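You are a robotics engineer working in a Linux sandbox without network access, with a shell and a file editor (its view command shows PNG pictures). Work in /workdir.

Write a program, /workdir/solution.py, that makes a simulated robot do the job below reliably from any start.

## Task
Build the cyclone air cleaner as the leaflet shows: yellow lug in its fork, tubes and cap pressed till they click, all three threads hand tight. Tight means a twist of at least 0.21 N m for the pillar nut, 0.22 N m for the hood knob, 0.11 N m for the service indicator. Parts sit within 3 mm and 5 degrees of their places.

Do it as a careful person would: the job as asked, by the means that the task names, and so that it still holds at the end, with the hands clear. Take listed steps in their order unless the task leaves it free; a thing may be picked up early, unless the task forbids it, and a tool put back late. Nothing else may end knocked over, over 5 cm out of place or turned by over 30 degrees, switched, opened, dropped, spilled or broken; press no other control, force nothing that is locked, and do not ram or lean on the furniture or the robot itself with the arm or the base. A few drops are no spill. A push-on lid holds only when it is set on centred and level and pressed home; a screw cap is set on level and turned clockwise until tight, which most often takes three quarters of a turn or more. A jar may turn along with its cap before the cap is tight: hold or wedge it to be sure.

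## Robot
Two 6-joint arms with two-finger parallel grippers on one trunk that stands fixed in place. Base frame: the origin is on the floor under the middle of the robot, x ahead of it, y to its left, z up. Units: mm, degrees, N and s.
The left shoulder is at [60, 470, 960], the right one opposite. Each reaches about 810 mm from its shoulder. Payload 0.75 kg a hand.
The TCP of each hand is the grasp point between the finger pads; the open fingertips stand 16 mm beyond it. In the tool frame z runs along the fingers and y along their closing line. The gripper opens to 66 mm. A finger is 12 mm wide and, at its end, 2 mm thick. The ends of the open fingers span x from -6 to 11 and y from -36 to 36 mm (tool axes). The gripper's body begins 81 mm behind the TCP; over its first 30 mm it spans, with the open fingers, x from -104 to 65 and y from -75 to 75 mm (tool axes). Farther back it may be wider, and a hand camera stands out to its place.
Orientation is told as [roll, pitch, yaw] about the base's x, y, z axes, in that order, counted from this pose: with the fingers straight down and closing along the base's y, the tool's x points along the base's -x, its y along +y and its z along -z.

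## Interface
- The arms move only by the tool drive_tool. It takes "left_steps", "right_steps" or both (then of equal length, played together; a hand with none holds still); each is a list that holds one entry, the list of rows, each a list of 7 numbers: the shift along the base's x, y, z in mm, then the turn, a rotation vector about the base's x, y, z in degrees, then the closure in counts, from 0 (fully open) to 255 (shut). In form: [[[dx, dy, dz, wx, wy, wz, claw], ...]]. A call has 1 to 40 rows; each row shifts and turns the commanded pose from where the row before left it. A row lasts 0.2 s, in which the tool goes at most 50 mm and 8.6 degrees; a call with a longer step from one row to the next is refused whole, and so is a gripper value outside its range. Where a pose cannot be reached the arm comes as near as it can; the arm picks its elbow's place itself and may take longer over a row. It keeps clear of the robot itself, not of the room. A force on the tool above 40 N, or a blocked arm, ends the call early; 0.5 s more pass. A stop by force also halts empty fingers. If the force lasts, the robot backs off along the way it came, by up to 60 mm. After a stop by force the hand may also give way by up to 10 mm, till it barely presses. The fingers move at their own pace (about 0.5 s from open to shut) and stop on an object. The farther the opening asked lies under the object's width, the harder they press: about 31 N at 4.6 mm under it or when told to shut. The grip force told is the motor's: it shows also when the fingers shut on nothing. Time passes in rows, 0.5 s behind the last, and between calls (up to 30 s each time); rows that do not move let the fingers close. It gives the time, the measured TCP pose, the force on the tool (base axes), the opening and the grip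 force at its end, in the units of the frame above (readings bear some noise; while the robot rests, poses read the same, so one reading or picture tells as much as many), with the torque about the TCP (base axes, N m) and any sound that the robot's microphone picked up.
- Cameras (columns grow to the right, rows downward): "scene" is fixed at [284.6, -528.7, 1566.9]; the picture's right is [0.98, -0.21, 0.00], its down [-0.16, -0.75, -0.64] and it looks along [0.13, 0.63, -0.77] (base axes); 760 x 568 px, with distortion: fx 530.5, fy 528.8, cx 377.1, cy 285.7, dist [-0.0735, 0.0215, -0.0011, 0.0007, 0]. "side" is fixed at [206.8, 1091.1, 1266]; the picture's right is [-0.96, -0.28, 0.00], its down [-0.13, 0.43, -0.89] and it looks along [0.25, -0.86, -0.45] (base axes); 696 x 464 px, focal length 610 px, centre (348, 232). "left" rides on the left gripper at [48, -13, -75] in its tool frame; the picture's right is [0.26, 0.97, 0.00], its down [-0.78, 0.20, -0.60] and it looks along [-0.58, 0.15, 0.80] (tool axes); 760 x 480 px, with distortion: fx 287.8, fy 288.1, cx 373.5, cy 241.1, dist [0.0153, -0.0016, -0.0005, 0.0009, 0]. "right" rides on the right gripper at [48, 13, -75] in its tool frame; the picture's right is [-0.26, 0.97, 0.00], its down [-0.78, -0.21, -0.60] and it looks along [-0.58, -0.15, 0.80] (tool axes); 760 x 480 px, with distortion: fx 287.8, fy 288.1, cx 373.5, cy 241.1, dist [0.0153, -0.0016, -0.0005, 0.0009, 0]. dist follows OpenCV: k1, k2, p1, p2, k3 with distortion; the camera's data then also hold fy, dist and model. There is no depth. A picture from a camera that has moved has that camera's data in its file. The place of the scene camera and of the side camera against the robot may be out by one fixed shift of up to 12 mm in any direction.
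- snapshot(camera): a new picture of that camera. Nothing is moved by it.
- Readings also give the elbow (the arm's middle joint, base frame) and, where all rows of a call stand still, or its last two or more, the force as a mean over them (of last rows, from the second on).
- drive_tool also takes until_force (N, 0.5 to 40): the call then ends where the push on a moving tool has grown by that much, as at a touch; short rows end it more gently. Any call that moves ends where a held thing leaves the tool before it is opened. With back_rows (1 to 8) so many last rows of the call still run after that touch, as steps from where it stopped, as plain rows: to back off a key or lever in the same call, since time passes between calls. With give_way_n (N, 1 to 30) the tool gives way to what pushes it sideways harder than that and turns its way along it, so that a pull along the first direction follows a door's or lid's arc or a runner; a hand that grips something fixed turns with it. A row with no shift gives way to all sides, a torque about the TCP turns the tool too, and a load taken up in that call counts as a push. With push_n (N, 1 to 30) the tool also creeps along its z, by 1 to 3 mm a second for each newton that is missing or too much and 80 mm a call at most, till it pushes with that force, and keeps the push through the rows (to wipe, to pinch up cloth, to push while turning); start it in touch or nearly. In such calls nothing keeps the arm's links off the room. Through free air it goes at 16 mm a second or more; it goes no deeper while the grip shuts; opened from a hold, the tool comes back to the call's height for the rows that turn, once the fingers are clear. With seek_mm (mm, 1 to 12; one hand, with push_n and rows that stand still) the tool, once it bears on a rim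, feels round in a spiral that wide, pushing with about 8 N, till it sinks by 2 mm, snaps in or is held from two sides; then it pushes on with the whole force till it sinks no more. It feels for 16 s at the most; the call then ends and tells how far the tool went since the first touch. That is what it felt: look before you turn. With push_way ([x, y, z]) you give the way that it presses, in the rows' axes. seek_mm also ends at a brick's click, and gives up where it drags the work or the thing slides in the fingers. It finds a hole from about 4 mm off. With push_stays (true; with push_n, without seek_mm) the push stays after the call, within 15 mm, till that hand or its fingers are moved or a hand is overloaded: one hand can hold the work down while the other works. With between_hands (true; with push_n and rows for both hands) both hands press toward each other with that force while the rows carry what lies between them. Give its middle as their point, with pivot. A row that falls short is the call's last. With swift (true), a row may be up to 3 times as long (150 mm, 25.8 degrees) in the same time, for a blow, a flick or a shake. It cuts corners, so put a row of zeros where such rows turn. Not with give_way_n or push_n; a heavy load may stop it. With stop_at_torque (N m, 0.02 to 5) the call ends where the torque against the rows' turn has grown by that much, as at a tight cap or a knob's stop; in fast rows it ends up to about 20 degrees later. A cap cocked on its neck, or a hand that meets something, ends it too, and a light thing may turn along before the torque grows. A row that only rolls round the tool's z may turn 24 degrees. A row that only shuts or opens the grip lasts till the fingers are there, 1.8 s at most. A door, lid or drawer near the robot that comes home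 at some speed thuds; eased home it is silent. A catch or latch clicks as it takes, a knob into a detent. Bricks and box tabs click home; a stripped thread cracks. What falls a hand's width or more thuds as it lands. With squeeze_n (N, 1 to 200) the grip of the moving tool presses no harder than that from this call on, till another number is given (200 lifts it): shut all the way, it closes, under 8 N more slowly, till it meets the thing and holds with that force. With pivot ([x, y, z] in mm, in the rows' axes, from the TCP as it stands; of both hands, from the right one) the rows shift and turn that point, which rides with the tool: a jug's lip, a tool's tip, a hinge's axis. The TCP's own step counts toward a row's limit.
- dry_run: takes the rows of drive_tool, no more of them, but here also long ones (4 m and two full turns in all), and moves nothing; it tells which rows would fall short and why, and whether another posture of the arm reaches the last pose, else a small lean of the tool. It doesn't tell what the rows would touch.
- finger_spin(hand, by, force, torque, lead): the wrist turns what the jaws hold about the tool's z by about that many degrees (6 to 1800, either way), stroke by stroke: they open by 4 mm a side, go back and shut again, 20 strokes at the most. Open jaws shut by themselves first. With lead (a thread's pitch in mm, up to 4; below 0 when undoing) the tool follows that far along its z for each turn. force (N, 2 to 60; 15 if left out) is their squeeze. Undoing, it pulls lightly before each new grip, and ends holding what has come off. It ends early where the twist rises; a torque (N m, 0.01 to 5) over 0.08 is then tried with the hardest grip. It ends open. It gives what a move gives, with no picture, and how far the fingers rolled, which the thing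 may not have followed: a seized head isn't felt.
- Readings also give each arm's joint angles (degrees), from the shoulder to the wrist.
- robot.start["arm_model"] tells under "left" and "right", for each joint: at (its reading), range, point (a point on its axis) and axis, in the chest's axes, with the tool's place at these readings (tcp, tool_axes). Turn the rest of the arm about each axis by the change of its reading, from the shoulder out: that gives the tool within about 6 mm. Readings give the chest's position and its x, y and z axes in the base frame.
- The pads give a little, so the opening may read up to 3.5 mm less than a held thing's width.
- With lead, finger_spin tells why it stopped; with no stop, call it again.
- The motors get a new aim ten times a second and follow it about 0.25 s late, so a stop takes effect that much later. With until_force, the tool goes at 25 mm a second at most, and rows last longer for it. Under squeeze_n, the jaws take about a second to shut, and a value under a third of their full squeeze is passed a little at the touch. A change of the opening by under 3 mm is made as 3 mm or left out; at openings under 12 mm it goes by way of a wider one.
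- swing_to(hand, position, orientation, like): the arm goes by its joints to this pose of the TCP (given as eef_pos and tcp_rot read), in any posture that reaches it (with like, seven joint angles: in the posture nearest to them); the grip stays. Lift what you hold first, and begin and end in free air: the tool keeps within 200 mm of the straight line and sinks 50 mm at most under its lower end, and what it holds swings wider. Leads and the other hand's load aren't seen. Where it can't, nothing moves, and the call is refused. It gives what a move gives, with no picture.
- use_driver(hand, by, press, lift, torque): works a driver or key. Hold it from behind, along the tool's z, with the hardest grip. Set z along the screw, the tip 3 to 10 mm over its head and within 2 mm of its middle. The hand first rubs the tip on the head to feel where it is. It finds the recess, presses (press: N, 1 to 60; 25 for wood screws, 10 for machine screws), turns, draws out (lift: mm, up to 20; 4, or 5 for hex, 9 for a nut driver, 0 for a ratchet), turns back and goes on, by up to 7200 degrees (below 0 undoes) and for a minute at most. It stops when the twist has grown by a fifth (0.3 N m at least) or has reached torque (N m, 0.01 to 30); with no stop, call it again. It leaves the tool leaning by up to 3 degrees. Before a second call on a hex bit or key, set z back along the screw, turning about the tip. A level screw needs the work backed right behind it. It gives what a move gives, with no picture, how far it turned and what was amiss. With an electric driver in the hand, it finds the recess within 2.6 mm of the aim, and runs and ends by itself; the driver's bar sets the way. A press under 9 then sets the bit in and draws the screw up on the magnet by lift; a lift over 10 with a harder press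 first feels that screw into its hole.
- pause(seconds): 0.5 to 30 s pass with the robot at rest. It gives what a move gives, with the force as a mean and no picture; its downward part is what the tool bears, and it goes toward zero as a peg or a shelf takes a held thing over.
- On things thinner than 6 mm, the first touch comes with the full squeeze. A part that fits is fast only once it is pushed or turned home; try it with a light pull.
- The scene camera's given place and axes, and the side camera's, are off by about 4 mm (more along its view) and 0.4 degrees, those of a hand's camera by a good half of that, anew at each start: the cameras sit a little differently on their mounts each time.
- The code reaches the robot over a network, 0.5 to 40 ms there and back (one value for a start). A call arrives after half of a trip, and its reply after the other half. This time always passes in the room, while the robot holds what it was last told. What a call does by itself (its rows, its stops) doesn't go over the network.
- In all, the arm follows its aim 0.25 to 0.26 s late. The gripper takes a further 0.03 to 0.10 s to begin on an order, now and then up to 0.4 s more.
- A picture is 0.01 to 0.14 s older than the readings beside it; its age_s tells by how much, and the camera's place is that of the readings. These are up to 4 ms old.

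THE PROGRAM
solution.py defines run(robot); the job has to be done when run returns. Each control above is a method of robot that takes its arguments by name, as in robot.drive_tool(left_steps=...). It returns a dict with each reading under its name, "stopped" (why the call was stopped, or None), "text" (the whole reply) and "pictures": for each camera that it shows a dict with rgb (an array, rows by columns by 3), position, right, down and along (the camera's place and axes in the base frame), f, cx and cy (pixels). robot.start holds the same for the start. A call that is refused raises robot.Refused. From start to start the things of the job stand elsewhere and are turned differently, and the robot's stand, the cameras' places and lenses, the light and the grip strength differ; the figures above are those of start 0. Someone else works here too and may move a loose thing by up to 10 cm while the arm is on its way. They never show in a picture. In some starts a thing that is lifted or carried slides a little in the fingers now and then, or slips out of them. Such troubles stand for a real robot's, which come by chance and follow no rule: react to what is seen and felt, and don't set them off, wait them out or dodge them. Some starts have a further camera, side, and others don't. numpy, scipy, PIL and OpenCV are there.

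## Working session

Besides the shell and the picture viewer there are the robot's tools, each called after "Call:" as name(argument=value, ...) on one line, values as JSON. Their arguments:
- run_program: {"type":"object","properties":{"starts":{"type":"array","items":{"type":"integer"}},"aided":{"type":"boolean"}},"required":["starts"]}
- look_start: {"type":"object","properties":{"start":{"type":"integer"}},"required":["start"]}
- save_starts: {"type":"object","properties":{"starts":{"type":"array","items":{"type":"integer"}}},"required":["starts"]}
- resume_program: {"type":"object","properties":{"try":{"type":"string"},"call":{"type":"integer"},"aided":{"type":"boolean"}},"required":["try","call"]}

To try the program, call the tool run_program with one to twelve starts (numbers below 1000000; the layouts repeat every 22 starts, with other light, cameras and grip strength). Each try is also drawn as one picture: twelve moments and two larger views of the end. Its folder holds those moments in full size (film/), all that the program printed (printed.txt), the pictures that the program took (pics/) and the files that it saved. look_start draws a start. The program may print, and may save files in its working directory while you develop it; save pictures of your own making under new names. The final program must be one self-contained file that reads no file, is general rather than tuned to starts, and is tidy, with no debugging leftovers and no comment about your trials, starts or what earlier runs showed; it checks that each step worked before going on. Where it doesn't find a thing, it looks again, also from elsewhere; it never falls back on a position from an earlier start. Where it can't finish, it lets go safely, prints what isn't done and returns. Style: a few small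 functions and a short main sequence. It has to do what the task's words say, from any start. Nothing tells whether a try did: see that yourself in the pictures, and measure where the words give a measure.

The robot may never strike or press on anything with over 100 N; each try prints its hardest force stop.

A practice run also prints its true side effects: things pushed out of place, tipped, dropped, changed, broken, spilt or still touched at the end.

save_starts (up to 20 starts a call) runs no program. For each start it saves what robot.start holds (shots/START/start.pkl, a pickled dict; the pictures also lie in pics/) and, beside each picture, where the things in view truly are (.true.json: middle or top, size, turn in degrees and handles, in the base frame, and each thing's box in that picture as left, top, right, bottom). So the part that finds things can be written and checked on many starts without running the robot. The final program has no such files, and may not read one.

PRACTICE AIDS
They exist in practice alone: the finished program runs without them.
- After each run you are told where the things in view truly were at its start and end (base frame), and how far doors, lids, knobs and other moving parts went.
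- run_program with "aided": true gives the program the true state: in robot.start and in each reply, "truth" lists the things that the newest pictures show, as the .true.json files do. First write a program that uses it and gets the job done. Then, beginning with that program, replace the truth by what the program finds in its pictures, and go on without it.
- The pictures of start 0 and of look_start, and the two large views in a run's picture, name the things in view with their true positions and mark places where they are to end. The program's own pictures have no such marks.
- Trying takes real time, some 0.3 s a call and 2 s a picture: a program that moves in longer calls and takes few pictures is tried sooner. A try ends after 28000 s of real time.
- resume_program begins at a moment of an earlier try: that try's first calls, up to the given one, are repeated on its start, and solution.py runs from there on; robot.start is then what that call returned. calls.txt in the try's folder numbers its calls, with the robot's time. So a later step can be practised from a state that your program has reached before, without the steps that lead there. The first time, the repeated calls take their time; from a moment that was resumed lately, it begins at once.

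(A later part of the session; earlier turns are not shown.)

View /workdir/v/a.png

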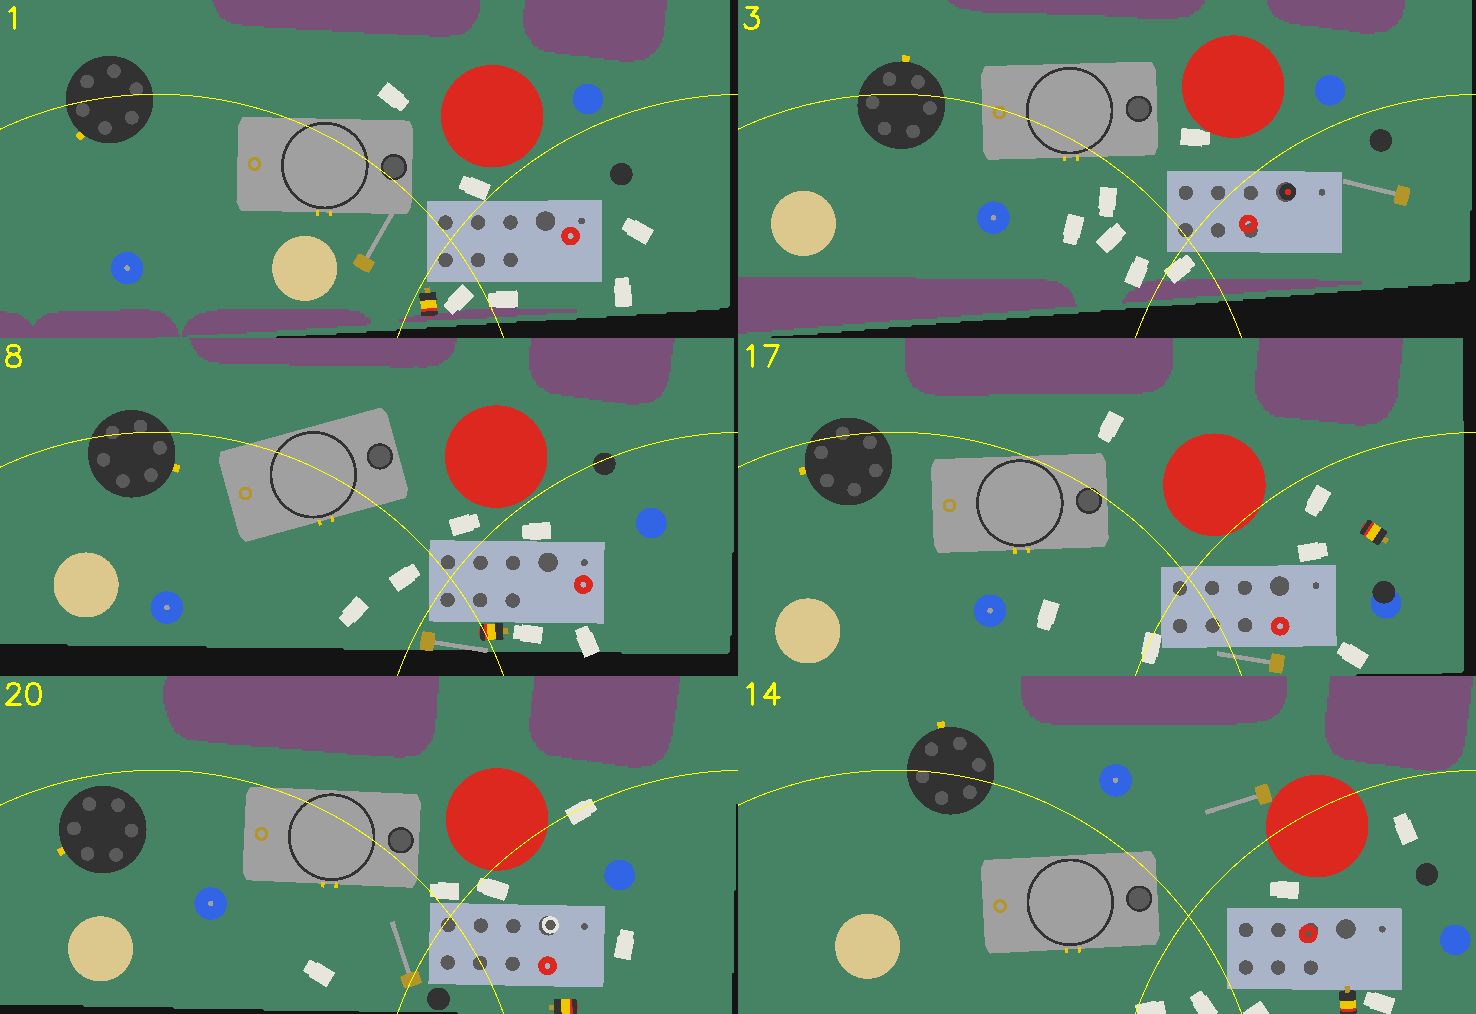

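```bash
cd /workdir/dev; wc -l src/*.py; cat src/10_geometry.py src/20_shapes.py
```

```text
  137 src/10_geometry.py
  134 src/20_shapes.py
  170 src/30_vision.py
  164 src/40_arm.py
   86 src/50_calibrate.py
  146 src/55_find.py
  181 src/60_bench.py
  123 src/70_plan.py
   89 src/75_handle.py
  110 src/77_fetch.py
  214 src/80_job.py
 1554 total
"""Builds the cyclone air cleaner: survey the bench, then fetch, fit and check each part in the leaflet's order.

Lengths are in mm, angles in degrees, and poses are 4x4 matrices in the base frame.
"""
import itertools
from contextlib import suppress
from dataclasses import dataclass, field

import cv2
import numpy as np
from numpy.linalg import inv, norm
from scipy.optimize import least_squares
from scipy.spatial.transform import Rotation

UP = np.array([0.0, 0.0, 1.0])


class Trouble(Exception):
    """A step did not go as it should."""


# ---------------------------------------------------------------- poses

def shift(x, y=None, z=None):
    """Translation by a vector or by three numbers; like the turns below, it takes arrays too."""
    v = np.asarray(x, float) if y is None else np.stack(np.broadcast_arrays(x, y, z), -1)
    pose = np.tile(np.eye(4), v.shape[:-1] + (1, 1))
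    pose[..., :3, 3] = v
    return pose


def turn(axis, angle):
    a = np.radians(angle)
    i, j = {"x": (1, 2), "y": (2, 0), "z": (0, 1)}[axis]
    pose = np.tile(np.eye(4), np.shape(a) + (1, 1))
    pose[..., i, i] = pose[..., j, j] = np.cos(a)
    pose[..., j, i], pose[..., i, j] = np.sin(a), -np.sin(a)
    return pose


def twist(v):
    """The pose of three shifts and a rotation vector."""
    pose = shift(v[:3])
    pose[:3, :3] = cv2.Rodrigues(np.radians(np.array(v[3:], float)))[0]
    return pose


def between(a, b):
    """Shift and rotation vector, in base axes, that lead from pose a to pose b."""
    return np.r_[b[:3, 3] - a[:3, 3], Rotation.from_matrix(b[:3, :3] @ a[:3, :3].T).as_rotvec(degrees=True)]


def moved(pose, step):
    """The pose after such a shift and turn."""
    return shift(pose[:3, 3]) @ twist(step) @ shift(-pose[:3, 3]) @ pose


def apply(pose, points):
    return np.asarray(points) @ np.swapaxes(pose[..., :3, :3], -1, -2) + pose[..., None, :3, 3]


def unit(v):
    return v / (norm(v, axis=-1, keepdims=True) + 1e-9)


def bearing(v):
    return np.degrees(np.arctan2(v[..., 1], v[..., 0]))


def tilt(pose):
    return np.degrees(np.arccos(np.clip(pose[..., 2, 2], -1, 1)))


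def wrap(angle):
    return (angle + 180) % 360 - 180


def grid(*axes):
    """All combinations of the given values, one to a row."""
    return np.stack(np.meshgrid(*axes, indexing="ij"), -1).reshape(-1, len(axes)).astype(float)


# ---------------------------------------------------------------- kinematics (side is -1 for left, 1 for right)

DOWN = turn("y", 180)
UPPER_ARM, FOREARM, HAND = (59.55, 0, 300), 300, 199.8
PAD = np.array([3.6, 0, 11])
REACH = 597
JOINT_LOW, JOINT_HIGH = np.array([[-100, -40, 15, -150, -98, -164], [100, 67, 165, 150, 116, 164]])


def shoulder(side):
    return np.array([60.0, -470.0 * side, 960.0])


def links(side, q):
    """Frames of the upper arm, the forearm, the wrist and the tool."""
    q = np.moveaxis(np.asarray(q, float), -1, 0)
    upper = shift(shoulder(side)) @ turn("z", side * q[0]) @ turn("y", q[1])
    fore = upper @ shift(UPPER_ARM) @ turn("y", q[2])
    wrist = fore @ shift(0, 0, FOREARM) @ turn("z", side * q[3]) @ turn("y", q[4])
    return upper, fore, wrist, wrist @ shift(0, 0, HAND) @ turn("z", side * q[5])


def forward(side, q):
    return links(side, q)[3]


def inverse(side, pose, bend=1, reach=REACH):
    """Joint angles for tool poses, with the wrist bent down (1) or up (-1), and whether the arm can take them."""
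    wrist = pose[..., :3, 3] - HAND * pose[..., :3, 2] - shoulder(side)
    far, upper = norm(wrist, axis=-1), norm(UPPER_ARM)
    d = np.clip(far, 100, upper + FOREARM - 0.5)
    kink = np.arctan2(UPPER_ARM[0], UPPER_ARM[2])
    lift = np.arccos((upper ** 2 + d ** 2 - FOREARM ** 2) / (2 * upper * d))
    q2 = np.degrees(np.arctan2(norm(wrist[..., :2], axis=-1), wrist[..., 2]) - lift - kink)
    q3 = np.degrees(np.arccos((d ** 2 - upper ** 2 - FOREARM ** 2) / (2 * upper * FOREARM)) + kink)
    m = turn("y", -q2 - q3) @ turn("z", -bearing(wrist)) @ pose
    q = np.stack([side * bearing(wrist), q2, q3, side * bearing(bend * m[..., :2, 2]), bend * tilt(m),
                  side * bearing(bend * m[..., 2, :2] * [-1, 1])], -1)
    return q, (far < reach) & ((q > JOINT_LOW) & (q < JOINT_HIGH)).all(-1) & (abs(q[..., 4]) > 14)


def jacobian(side, q):
    """Shift and turn of the tool for one degree of each joint."""
    upper, fore, wrist, tool = (frame[:3] for frame in links(side, q))
    axes = np.array([side * UP, upper[:, 1], fore[:, 1], side * fore[:, 2], wrist[:, 1], side * tool[:, 2]])
    levers = tool[:, 3] - np.array([frame[:, 3] for frame in (upper, upper, fore, wrist, wrist, wrist)])
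    return np.vstack([np.radians(np.cross(axes, levers)).T, axes.T])


def outward(side, point, lean=0, roll=0, sway=0):
    """Tool pose at a point, the fingers leaning away from the shoulder and swaying sideways."""
    facing = turn("z", bearing(np.asarray(point) - shoulder(side)))
    return shift(point) @ facing @ turn("x", sway) @ turn("y", -lean) @ turn("z", roll) @ DOWN




# ---------------------------------------------------------------- shapes of the parts

GREEN, PALE, DARK, RED, YELLOW, BLUE, BEIGE, GREY, PLEATS, HOLE, BRASS = range(11)


def drum(colour, low, high, radius, top=None, bore=0, at=(0, 0), half=(999, 999)):
    """A solid on a part's z axis: a cylinder or cone, which may be bored through or cut to a box."""
    top = top or radius
    return (*at, (low + high) / 2, *half, (high - low) / 2, (radius + top) / 2, (top - radius) / (high - low), bore, colour)


def block(colour, low, high, half, at=(0, 0), corner=0):
    return drum(colour, low, high, norm(half) - corner, at=at, half=half)


def hole(height, radius, at, depth=8):
    return drum(HOLE, height - depth, height + 0.05, radius, at=at)


TUBE_HOLES = apply(turn("z", np.arange(0, 360, 60)), [[46, 0, 0]])[:, 0, :2]
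SHAPES = {name: np.array(solids, float) for name, solids in {
    "rack": [block(PALE, 0, 18, (65, 140)), *(hole(18, 11.5, at) for at in grid((-30, 30), (6, 58, 110))),
             hole(18, 15.6, (32, -50)), hole(18, 5.5, (32, -108)),
             drum(PALE, 18, 26, 7.5, at=(-32, -50)), drum(PALE, 26, 35, 3.5, at=(-32, -50))],
    "canister": [drum(DARK, 3, 84, 70, bore=65.5), drum(GREY, 3, 7.5, 65.5), drum(GREY, 7.5, 15, 18),
                 drum(GREY, 15, 108, 4), drum(BRASS, 3, 44.5, 11, bore=6, at=(-112.5, 0)),
                 drum(DARK, 3, 61, 21, at=(110.5, 0)), hole(61, 17, (110.5, 0)), block(GREY, 0, 3, (140, 75), corner=6),
                 *(block(YELLOW, 66, 87, (2.5, 4.5), (x, -76.5)) for x in (-10.5, 10.5))],
    "head": [drum(DARK, 0, 48, 70), drum(DARK, 48, 92, 13, bore=4.5), block(YELLOW, 1, 17, (6, 5), (0, -75)),
             *(hole(48, 11, at) for at in TUBE_HOLES)],
    "main element": [drum(BEIGE, 0, 6, 52), drum(PLEATS, 6, 60, 51), drum(BEIGE, 60, 66, 52), drum(BEIGE, 66, 84, 17, bore=4.5)],
    "hood": [drum(RED, 0, 18, 82, 62), drum(RED, 18, 36, 18, bore=4.5)],
    "safety element": [drum(BLUE, 0, 5, 26), drum(GREY, 5, 53, 25.5), drum(BLUE, 53, 58, 26, bore=4.5)],
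    "cap": [drum(BLUE, 0, 14.7, 24.3)],
    "nut": [drum(BRASS, 0, 18.5, 15, bore=4), drum(GREY, 18.5, 93, 3.5), drum(GREY, 93, 107, 3.9)],
    "indicator": [drum(BRASS, 0, 8.5, 4.5), drum(DARK, 8.5, 20.5, 13.5), drum(YELLOW, 20.5, 33.5, 12.7),
                  drum(RED, 33.5, 38.2, 12.7), drum(DARK, 38.2, 43.2, 13.5), drum(DARK, 43.2, 45.2, 13.5, 11.5),
                  drum(RED, 45.2, 47.2, 5)],
    "washer": [drum(RED, 0, 5, 15, bore=4.7)],
    "knob": [drum(DARK, 0, 19, 18), drum(DARK, 19, 22, 18, 15)],
    "tube": [drum(PALE, 0, 1.3, 9.7, 11, bore=8.2), drum(PALE, 1.3, 12, 11, bore=8.2), drum(PALE, 12, 46, 13.5, bore=11)],
}.items()}


def outside(solids, offsets):
    """How far points, given from each solid's middle, lie outside these solids."""
    half, (radius, slope, bore) = solids[:, 3:6], solids[:, 6:9].T
    beyond, r = abs(offsets) - half, np.hypot(offsets[..., 0], offsets[..., 1])
    wall = (r - radius - slope * offsets[..., 2]) / np.hypot(1, slope)
    return np.maximum.reduce([wall, np.where(bore > 0, bore - r, wall), *np.moveaxis(beyond, -1, 0)])


@dataclass(eq=False)
class Part:
    kind: str
    pose: np.ndarray
    quality: float = 0.0

    @property
    def solids(self):
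        return SHAPES[self.kind]

    @property
    def height(self):
        return (self.solids[:, 2] + self.solids[:, 5]).max()

    @property
    def radius(self):
        return (norm(self.solids[:, :2], axis=1) + self.solids[:, 6] + abs(self.solids[:, 7]) * self.solids[:, 5]).max()

    @property
    def size(self):
        return np.hypot(self.radius, self.height / 2)

    @property
    def middle(self):
        return self.pose[:3, 3] + self.pose[:3, 2] * self.height / 2

    def distance(self, points):
        local = (points - self.pose[:3, 3]) @ self.pose[:3, :3]
        gaps, void = outside(self.solids, local[..., None, :] - self.solids[:, :3]), self.solids[:, -1] == HOLE
        solid = gaps[..., ~void].min(-1)
        return np.maximum(solid, -gaps[..., void].min(-1)) if void.any() else solid

    def cast(self, eyes, rays):
        """How far each ray goes before it hits the part, and the colour there."""
        start = ((eyes - self.pose[:3, 3]) @ self.pose[:3, :3])[:, None] - self.solids[:, :3]
        way = (rays @ self.pose[:3, :3])[:, None] + 1e-7
        half, (radius, slope, bore, colour) = self.solids[:, 3:6], self.solids[:, 6:].T
        hits = [((-np.sign(way) * half - start) / way).max(-1)]
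        for r, growth, sign in ((radius + slope * start[..., 2], slope * way[..., 2], -1), (bore, 0, 1)):
            a = (way[..., :2] ** 2).sum(-1) - growth ** 2
            b = (way * start)[..., :2].sum(-1) - r * growth
            c = (start[..., :2] ** 2).sum(-1) - r ** 2
            hits.append((sign * np.sqrt(np.maximum(b * b - a * c, 0)) - b) / a)
        hits = np.array(hits)
        hits = np.where((outside(self.solids, start + hits[..., None] * way) < 0.01) & (hits > 0), hits, np.inf).min(0)
        return hits.min(1), colour[hits.argmin(1)]

    def outline(self, eye):
        """Points on the rims and flanks of the part as seen from the eye, and the outline's direction at each."""
        points, tangents = [], []
        eye = apply(inv(self.pose), eye)[0]
        pitch = 2 + self.size / 20
        for x, y, z, hx, hy, hz, radius, slope, bore, _ in self.solids:
            for r, dz in {(radius - slope * hz, -hz), (radius + slope * hz, hz), (bore, -hz), (bore, hz)}:
                if r > 0:
                    angle = np.linspace(0.1, 0.1 + 2 * np.pi, int(6 * r / pitch) + 9)
                    rim = np.c_[np.clip(r * np.cos(angle), -hx, hx), np.clip(r * np.sin(angle), -hy, hy), 0 * angle]
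                    points.append(rim[1:] + [x, y, z + dz])
                    tangents.append(np.roll(rim[1:], -1, 0) - rim[:-1])
            sine = (radius + slope * (eye[2] - z)) / np.hypot(eye[0] - x, eye[1] - y)
            if abs(sine) < 1 and radius < hx and hz > 1.2:
                for angle in np.arctan2(eye[1] - y, eye[0] - x) + np.arccos(sine) * np.array([-1, 1]):
                    out = np.array([np.cos(angle), np.sin(angle), 0])
                    along = np.linspace(-hz, hz, int(2 * hz / pitch) + 3)[1:-1, None]
                    points.append([x, y, z] + radius * out + along * (UP + slope * out))
                    tangents.append(0 * along + UP + slope * out)
        return apply(self.pose, np.vstack(points)), np.vstack(tangents) @ self.pose[:3, :3].T


def cast(parts, eyes, rays):
    """Distance to the first part on each ray and its colour; the bench's colour where there is none."""
    eyes, rays = np.broadcast_arrays(eyes, rays)
    depth, colour = np.full(len(rays), np.inf), np.full(len(rays), GREEN)
    for part in parts:
        k = np.flatnonzero(norm(np.cross(part.middle - eyes, rays), axis=1) < part.size)
        if len(k):
            far, shade = part.cast(eyes[k], rays[k])
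            colour[k] = np.where(far < depth[k], shade, colour[k])
            depth[k] = np.minimum(far, depth[k])
    return depth, colour
```

```bash
cd /workdir/dev; cat src/30_vision.py src/40_arm.py
```

```text
# ---------------------------------------------------------------- pictures

MOUNTS = {"left": (48, -13, -75, -31.174, -23.975, 72.481), "right": (48, 13, -75, -25.718, -33.359, 100.843)}
# Cross sections of a finger in the tool frame: z, least and greatest x, inner and outer y counted from the pad.
FINGER = np.array([(16, -1.4, 8.6, 0, 2.5), (-40, -15, 20, 5, 21), (-56, -21, 27, 6, 30), (-81, -22, 27, 0, 42)])


def ramp(value, zero, one):
    return np.clip((value - zero) / (one - zero), 0, 1)


def colour_table():
    """For every white-balanced colour, in steps of four, how well it passes for each of the parts' colours."""
    steps = np.arange(2, 256, 4)
    hue, vivid, bright = cv2.cvtColor(grid(steps, steps, steps)[None].astype(np.float32), cv2.COLOR_RGB2HSV)[0].T
    vivid = vivid * bright / (bright + 12)

    def near(centre, width):
        return ramp(abs(wrap(hue - centre)), width + 8, width - 4)

    green = near(150, 26) * ramp(vivid, 0.12, 0.22) * ramp(bright, 25, 60)
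    grey = ramp(vivid, 0.36, 0.22) * (1 - green)
    beige = np.maximum(near(46, 18) * ramp(vivid, 0.05, 0.16) * ramp(bright, 50, 90), 0.8 * grey * ramp(bright, 160, 200))
    return np.stack([green, grey * ramp(bright, 60, 120), ramp(vivid, 0.45, 0.3) * (1 - green) * ramp(bright, 175, 115),
                     near(4, 16) * ramp(vivid, 0.28, 0.42), near(50, 20) * ramp(vivid, 0.28, 0.42),
                     near(215, 16) * ramp(vivid, 0.28, 0.42), beige, grey, 1 - green, 0.7 * (1 - green),
                     near(68, 40) * ramp(vivid, 0.25, 0.4)], -1).reshape(64, 64, 64, -1).astype(np.float32)


COLOURS = colour_table()


class View:
    """A picture from a hand camera, white-balanced on the bench's green."""

    def __init__(self, arm, picture):
        self.arm, self.read, self.gap = arm, arm.read, arm.gap
        self.rgb = np.asarray(picture["rgb"], np.uint8)
        self.focal = np.array([picture["f"], picture.get("fy", picture["f"])])
        self.centre = np.array([picture["cx"], picture["cy"]])
        self.lens = np.array(picture.get("dist", np.zeros(5)), float)
        self.locate()
        self.fingers = np.zeros(self.rgb.shape[:2] + (2,), np.uint8)
        for k, side in enumerate((-1, 1)):
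            corners = np.vstack([grid(row[1:3], side * (row[3:] + self.gap / 2), row[:1]) for row in FINGER[:3]])
            outline = cv2.convexHull(self.project(apply(self.tool, corners)).astype(np.int32))
            mask = cv2.fillConvexPoly(np.zeros(self.rgb.shape[:2], np.uint8), outline, 1)
            self.fingers[..., k] = cv2.dilate(mask, np.ones((7, 7)))
        self.free = 1 - self.fingers.max(-1)
        seen = self.rgb[::4, ::4][self.free[::4, ::4] > 0]
        bench = seen[(seen[:, 1] > 1.15 * seen[:, 0]) & (seen[:, 1] > 1.03 * seen[:, 2]) & (seen[:, 1] > 80)]
        if len(bench) > 1500:
            arm.gain = [109, 165, 140] / np.median(bench, 0)
        self.gain, self.smooth = arm.gain, cv2.GaussianBlur(self.rgb, (0, 0), 0.7)

    def colours(self, rgb):
        white = ramp(rgb.min(-1, keepdims=True).astype(np.float32), 215, 245)
        index = np.minimum(rgb * (white + (1 - white) * self.gain.astype(np.float32)), 255).astype(np.uint8) >> 2
        return COLOURS[index[..., 0], index[..., 1], index[..., 2]]

    def shows(self, points):
        """Which points are in the picture and not behind a finger."""
        pixels = self.project(points)
        sideways = ((points - self.tool[:3, 3]) @ self.tool[:3, 1])[..., None] * [-1, 1]
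        behind = np.maximum(sideways, MOUNTS[self.arm.name][1] * np.array([-1, 1]) - 8) > self.gap / 2 + 2
        hidden = (behind & (sample(self.fingers, pixels) > 0)).any(-1)
        return ((pixels > 6) & (pixels < np.array(self.rgb.shape[1::-1]) - 7)).all(-1) & ~hidden

    def locate(self):
        self.tool = forward(self.arm.side, self.read + self.arm.offset)
        self.pose = self.tool @ self.arm.mount
        self.eye = self.pose[:3, 3]

    def sensitivity(self):
        """Shift and turn of this camera for a unit of each joint offset and mount error of both arms."""
        joints = jacobian(self.arm.side, self.read + self.arm.offset)
        joints[:3] += np.radians(np.cross(joints[3:].T, self.eye - self.tool[:3, 3])).T
        own = np.c_[joints, np.kron(np.eye(2), self.tool[:3, :3])]
        return np.c_[own * (self.arm.side < 0), own * (self.arm.side > 0)]

    def project(self, points):
        x, y, z = np.moveaxis((points - self.eye) @ self.pose[:3, :3], -1, 0)
        z = np.maximum(z, 0.4 * np.hypot(x, y) + 1e-6)
        x, y, (k1, k2, p1, p2, k3) = x / z, y / z, self.lens
        r = x * x + y * y
        scale = 1 + r * (k1 + r * (k2 + r * k3)) + 2 * (p1 * y + p2 * x)
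        scale = np.where(r < 3, scale, 1)
        return np.stack([x * scale + p2 * r, y * scale + p1 * r], -1) * self.focal + self.centre

    def rays(self, pixels):
        """Sight lines in the camera's own frame."""
        matrix = np.vstack([np.c_[np.diag(self.focal), self.centre], UP])
        flat = cv2.undistortPoints(np.array(pixels, float).reshape(-1, 1, 2), matrix, self.lens)[:, 0]
        return unit(np.c_[flat, np.ones(len(flat))])


def sample(image, pixels):
    """The image's values at pixel positions of any array shape; zero outside."""
    flat = pixels.reshape(-1, 2).astype(np.float32)
    rows = np.resize(flat, (len(flat) // 1024 + 1, 1024, 2))
    values = cv2.remap(image, rows, None, cv2.INTER_LINEAR).reshape((-1,) + image.shape[2:])
    return values[:len(flat)].reshape(pixels.shape[:-1] + image.shape[2:])


def edges(view, part, others, reach):
    """Look for the part's outline up to `reach` mm from where it is expected.

    Gives the visible outline points, their normals in pixels per mm, the pixels to the best edge along each normal,
    how convincing that edge is, and how convincing it could be.
    """
    points, tangents = part.outline(view.eye)
    keep = view.shows(points)
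    points, tangents = points[keep], tangents[keep]
    far, rays = norm(points - view.eye, axis=1), unit(points - view.eye)
    keep = cast([part, *others], view.eye, rays)[0] > far - 1.5
    points, normals = points[keep], unit(np.cross(rays, tangents))[keep]
    pixels = view.project(points)
    across = view.project(points + normals) - pixels
    scale = norm(across, axis=1, keepdims=True)
    a, b = (cast([part, *others], view.eye, unit(points + side * normals / scale - view.eye))[1] for side in (-1.5, 1.5))
    span = int(np.clip(reach * view.focal[0] / norm(part.middle - view.eye), 2, 24))
    steps = np.arange(-span - 2, span + 3)
    rgb = sample(view.smooth, pixels[:, None] + steps[:, None] * (across / scale)[:, None]).astype(np.float32)
    slope = norm(rgb[:, 2:] - rgb[:, :-2], axis=-1)
    before, here, after = slope[:, :-2], slope[:, 1:-1], slope[:, 2:]
    n, like = np.arange(len(points)), view.colours(rgb)
    like_a, like_b = like[n, :, a], like[n, :, b]
    neutral = np.isin([a, b], (PALE, DARK, BEIGE, GREY, PLEATS, HOLE)).all(0)
    plain = (a == b) | neutral
    change = (like_a - like_b)[:, :-4] - (like_a - like_b)[:, 4:]
    own = np.where((a != GREEN)[:, None], like_a[:, :-4], like_b[:, 4:])
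    fitting = np.where(plain[:, None], 0.1 + 0.4 * np.maximum(like_a[:, :-4], like_b[:, 4:]),
                       0.1 + 0.3 * own + 0.6 * np.clip(change / 1.6, 0, 1) * (0.3 + 0.7 * own))
    merit = fitting * here ** 2 / (here ** 2 + 200) * ((here >= before) & (here > after))
    best = (merit * np.exp(-0.5 * (steps[2:-2] / span) ** 2)).argmax(1)
    offset = best - span + ((after - before) / (2 * np.maximum(2 * here - before - after, 1e-3)))[n, best].clip(-1, 1)
    return points, normals * scale, offset, merit[n, best], np.where(plain, 0.5, 1)


def leverage(points, normals, centre):
    """Pixels by which outline points move for a shift and a turn about the centre."""
    return np.c_[normals, np.radians(np.cross(points - centre, normals))]


def solve(slopes, offsets, weights, stiffness, drift, soft):
    """Robust least-squares step, held back by a prior of this stiffness from which the unknowns have drifted."""
    step = np.zeros(slopes.shape[1])
    for scale in (4, 2, 1.4, 1, 1, 1):
        pull = slopes.T * weights / (1 + ((offsets - slopes @ step) / (scale * soft)) ** 2) ** 2
        step = np.linalg.solve(pull @ slopes + stiffness, pull @ offsets - stiffness @ drift)
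    return step


def fit(guess, views, others=(), spread=(30, 30, 1, 1, 1, 30), axes=np.eye(3), reaches=(8, 5, 3, 1.5, 1)):
    """Move a part till its outline lies on the pictures' edges; `spread` tells how far off it may be in these axes."""
    part = Part(guess.kind, guess.pose)
    frame = np.kron(np.eye(2), axes)
    stiffness, drift = frame / np.square(spread) @ frame.T, np.zeros(6)
    for reach in reaches:
        points, normals, offsets, merit, best = map(np.concatenate, zip(*(edges(v, part, others, reach) for v in views)))
        if len(points) < 12:
            return Part(guess.kind, guess.pose)
        slopes = leverage(points, normals, part.middle)
        soft = np.maximum(0.4 * reach * norm(normals, axis=1), 1.2)
        step = solve(slopes, offsets, merit, stiffness, drift, soft)
        part.pose, drift = shift(part.middle) @ twist(step) @ shift(-part.middle) @ part.pose, drift + step
        part.quality = (merit * np.exp(-((offsets - slopes @ step) / soft) ** 2)).sum() / (best.sum() + 10 * len(views))
    return part


# ---------------------------------------------------------------- arms

def gravity(side, q, load=0.0):
    """Joint torques (N m) from the weight of the arm and of a load (kg)."""
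    upper, fore, wrist, tool = links(side, q)
    axes = jacobian(side, q)[3:].T
    joints = np.array([frame[:3, 3] for frame in (upper, upper, fore, wrist, wrist, wrist)])
    masses = ((1, 0.8, joints[1:3].mean(0)), (2, 0.7, joints[2:4].mean(0)),
              (5, 0.9, apply(tool, [-5, 0, -110])[0]), (5, load, tool[:3, 3]))
    return sum((np.arange(6) <= last) * kg * (np.cross(at - joints, -0.00981 * UP) * axes).sum(1)
               for last, kg, at in masses)


class Arm:
    """One arm. `read` is what the motors tell, `q` the true joint angles, `aim` what the motors were told."""

    def __init__(self, robot, name):
        self.robot, self.name = robot, name
        self.side = 1 if name == "right" else -1
        self.error, self.gain = np.zeros(12), np.ones(3)
        self.slack = np.zeros((3, 6))
        self.claw, self.load = 0.0, 0.0
        self.held, self.grasp, self.heard = None, None, ""
        self.home = inverse(self.side, outward(self.side, (270, -520 * self.side, 1080)))[0]
        self.update(robot.start)
        self.aim = self.read

    @property
    def offset(self):
        return self.error[:6]

    @property
    def mount(self):
        return moved(twist(MOUNTS[self.name]), self.error[6:])

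    @property
    def q(self):
        return self.read + self.offset

    @property
    def pose(self):
        return forward(self.side, self.q)

    def update(self, reply):
        told = {key[len(self.name) + 1:]: value for key, value in reply.items() if key.startswith(self.name)}
        rough = np.delete(told["joint angles"], 2)
        tool = shift(told["eef_pos"])
        tool[:3, :3] = Rotation.from_euler("xyz", told["tcp_rot"], degrees=True).as_matrix()
        weight = np.array([1, 1, 1, 2, 2, 2])
        miss = between(forward(self.side, rough), tool @ DOWN) * weight
        slope = jacobian(self.side, rough) * weight[:, None]
        self.read = rough + np.linalg.solve(slope.T @ slope + 4 * np.eye(6), slope.T @ miss)
        self.gap = told["finger_gap"]
        self.force, self.twist = np.array(told.get("mean force", told["wrist_force"])), told["moment"][2]
        self.reply, self.heard = reply, self.heard + str(reply.get("heard") or "")
        return reply

    def friction(self, q, push=0):
        """Middle and half width of the band within which each joint rests off its aim while the tool pushes down."""
        torque = gravity(self.side, q, self.load - push / 9.81)
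        return torque * [0, 0.15, 0.135, 0.7, 0.5, 0], abs(torque) * [0, 0.085, 0.05, 0.1, 0.1, 0] + [0.14, 0.12, 0.18, 0.13, 0.18, 0.14]

    def within_reach(self, pose):
        """The pose, drawn in level towards the shoulder as far as the reach demands."""
        wrist = pose[:3, 3] - HAND * pose[:3, 2] - shoulder(self.side)
        excess = norm(wrist[:2]) - np.sqrt(max(REACH ** 2 - wrist[2] ** 2, 0))
        return shift(-max(excess, 0) * unit(wrist * [1, 1, 0])) @ pose

    def backed_off(self, pose, distance):
        return self.within_reach(pose @ shift(0, 0, -distance))

    def raised(self, q, rise):
        lifted = inverse(self.side, self.within_reach(shift(rise * UP) @ forward(self.side, q)))[0]
        return np.clip(q + wrap(lifted - q), JOINT_LOW, JOINT_HIGH)

    def swing(self, q):
        """Go by the joints to these true angles; a move that is refused is made in halves."""
        aim = q - self.offset - self.friction(q)[0]
        pose = forward(self.side, aim)
        angles = Rotation.from_matrix((pose @ DOWN)[:3, :3]).as_euler("xyz", degrees=True)
        try:
            self.update(self.robot.swing_to(hand=self.name, position=pose[:3, 3].tolist(), orientation=angles.tolist(),
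                                            like=np.insert(aim, 2, 0).tolist()))
            self.aim = aim
        except self.robot.Refused as refusal:
            note('refused', self.aim, aim)  # DEV
            if abs(aim - self.aim).max() < 5:
                raise Trouble(f"the {self.name} arm can't get there") from refusal
            self.swing((self.q + q) / 2)
            self.swing(q)
        self.check_load()

    def check_load(self):
        if self.held and self.gap < 12:
            lost, self.held, self.load, self.aim = self.held, None, 0, self.read
            lost.pose = self.pose @ self.grasp
            self.grip(66)
            raise Trouble(f"the {lost.kind} slipped out of the fingers")

    def send(self, aims, **options):
        """Drive through a list of joint aims. Where the robot changed the aim by itself, it is set anew."""
        rows = []
        for a, b in itertools.pairwise(forward(self.side, [self.aim, *aims])):
            step = between(a, b)
            only_roll = np.allclose(a[:, 2:], b[:, 2:])
            pieces = int(max(norm(step[:3]) / 48, norm(step[3:]) / (23 if only_roll else 8.3))) + 1
            rows += [[*(step / pieces).tolist(), self.claw]] * pieces
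        for first in range(0, len(rows), 40):
            self.update(self.robot.drive_tool(**{self.name + "_steps": [rows[first:first + 40]]}, **options))
            if self.reply["stopped"] or "out of reach" in self.reply["text"]:
                self.swing(self.q)
                return False
        self.aim = aims[-1]
        return True

    def glide(self, goal, step=30, learn=0.0):
        """Move straight to a pose, leading each joint that has to turn by its friction; learn from what is left over."""
        start, q = self.pose, self.q
        way = between(start, goal)
        count = int(max(norm(way[:3]) / step, norm(way[3:]) / 6, 2)) + 1
        anchor, sense, aims = q, np.zeros(6, int), []
        for i in range(count):
            q = q + wrap(inverse(self.side, moved(start, way * (i + 1) / count), np.sign(q[4]))[0] - q)
            moving = abs(q - anchor) > [0.07, 0.07, 0.1, 0.25, 0.15, 0.4]
            sense, anchor = np.where(moving, np.sign(q - anchor), sense).astype(int), np.where(moving, q, anchor)
            sag, band = self.friction(q)
            aims.append(q - self.offset - sag + sense * band + self.slack[sense, range(6)])
        arrived = self.send(aims)
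        self.slack[sense, range(6)] += learn * arrived * np.clip(q - self.q, -0.5, 0.5) * abs(sense) * ramp(q[2], 25, 65)
        return arrived

    def settle(self, goal, within=1.0, step=30):
        """Glide through free air to a pose and correct until the tool is there; returns how far off it still is."""
        within *= 1 + ramp(inverse(self.side, goal)[0][2], 55, 25)
        for attempt in range(10):
            arrived = self.glide(goal, step, learn=0.2)
            off = norm(between(self.pose, goal) * [1, 1, 0.5, 0.7, 0.7, 0.3])
            if off < within * (1 + attempt / 10) or not arrived:
                break
        return off

    def press(self, force):
        """Lean straight down on what lies under the tool, by aiming each joint as far as it will give."""
        aim = self.read - self.friction(self.q, force)[0]
        self.send([*np.linspace(self.aim, aim, 5)[1:], aim, aim])

    def roll(self, angle):
        """Turn the tool about the line between its pads; clockwise from above for a positive angle."""
        turns = turn("z", np.linspace(0, angle, int(abs(angle) / 8.2) + 2)[1:])
        aims = inverse(self.side, forward(self.side, self.aim) @ shift(PAD) @ turns @ shift(-PAD))[0]
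        return self.send(aims)

    def grip(self, gap, **options):
        self.claw = float(np.clip(255 * (1 - gap / 66), 0, 255))
        self.send([self.aim], **options)

    def rest(self, seconds=0.5):
        self.update(self.robot.pause(seconds=seconds))

    def look(self):
        self.rest()
        return View(self, self.robot.snapshot(camera=self.name)["pictures"][self.name])
```

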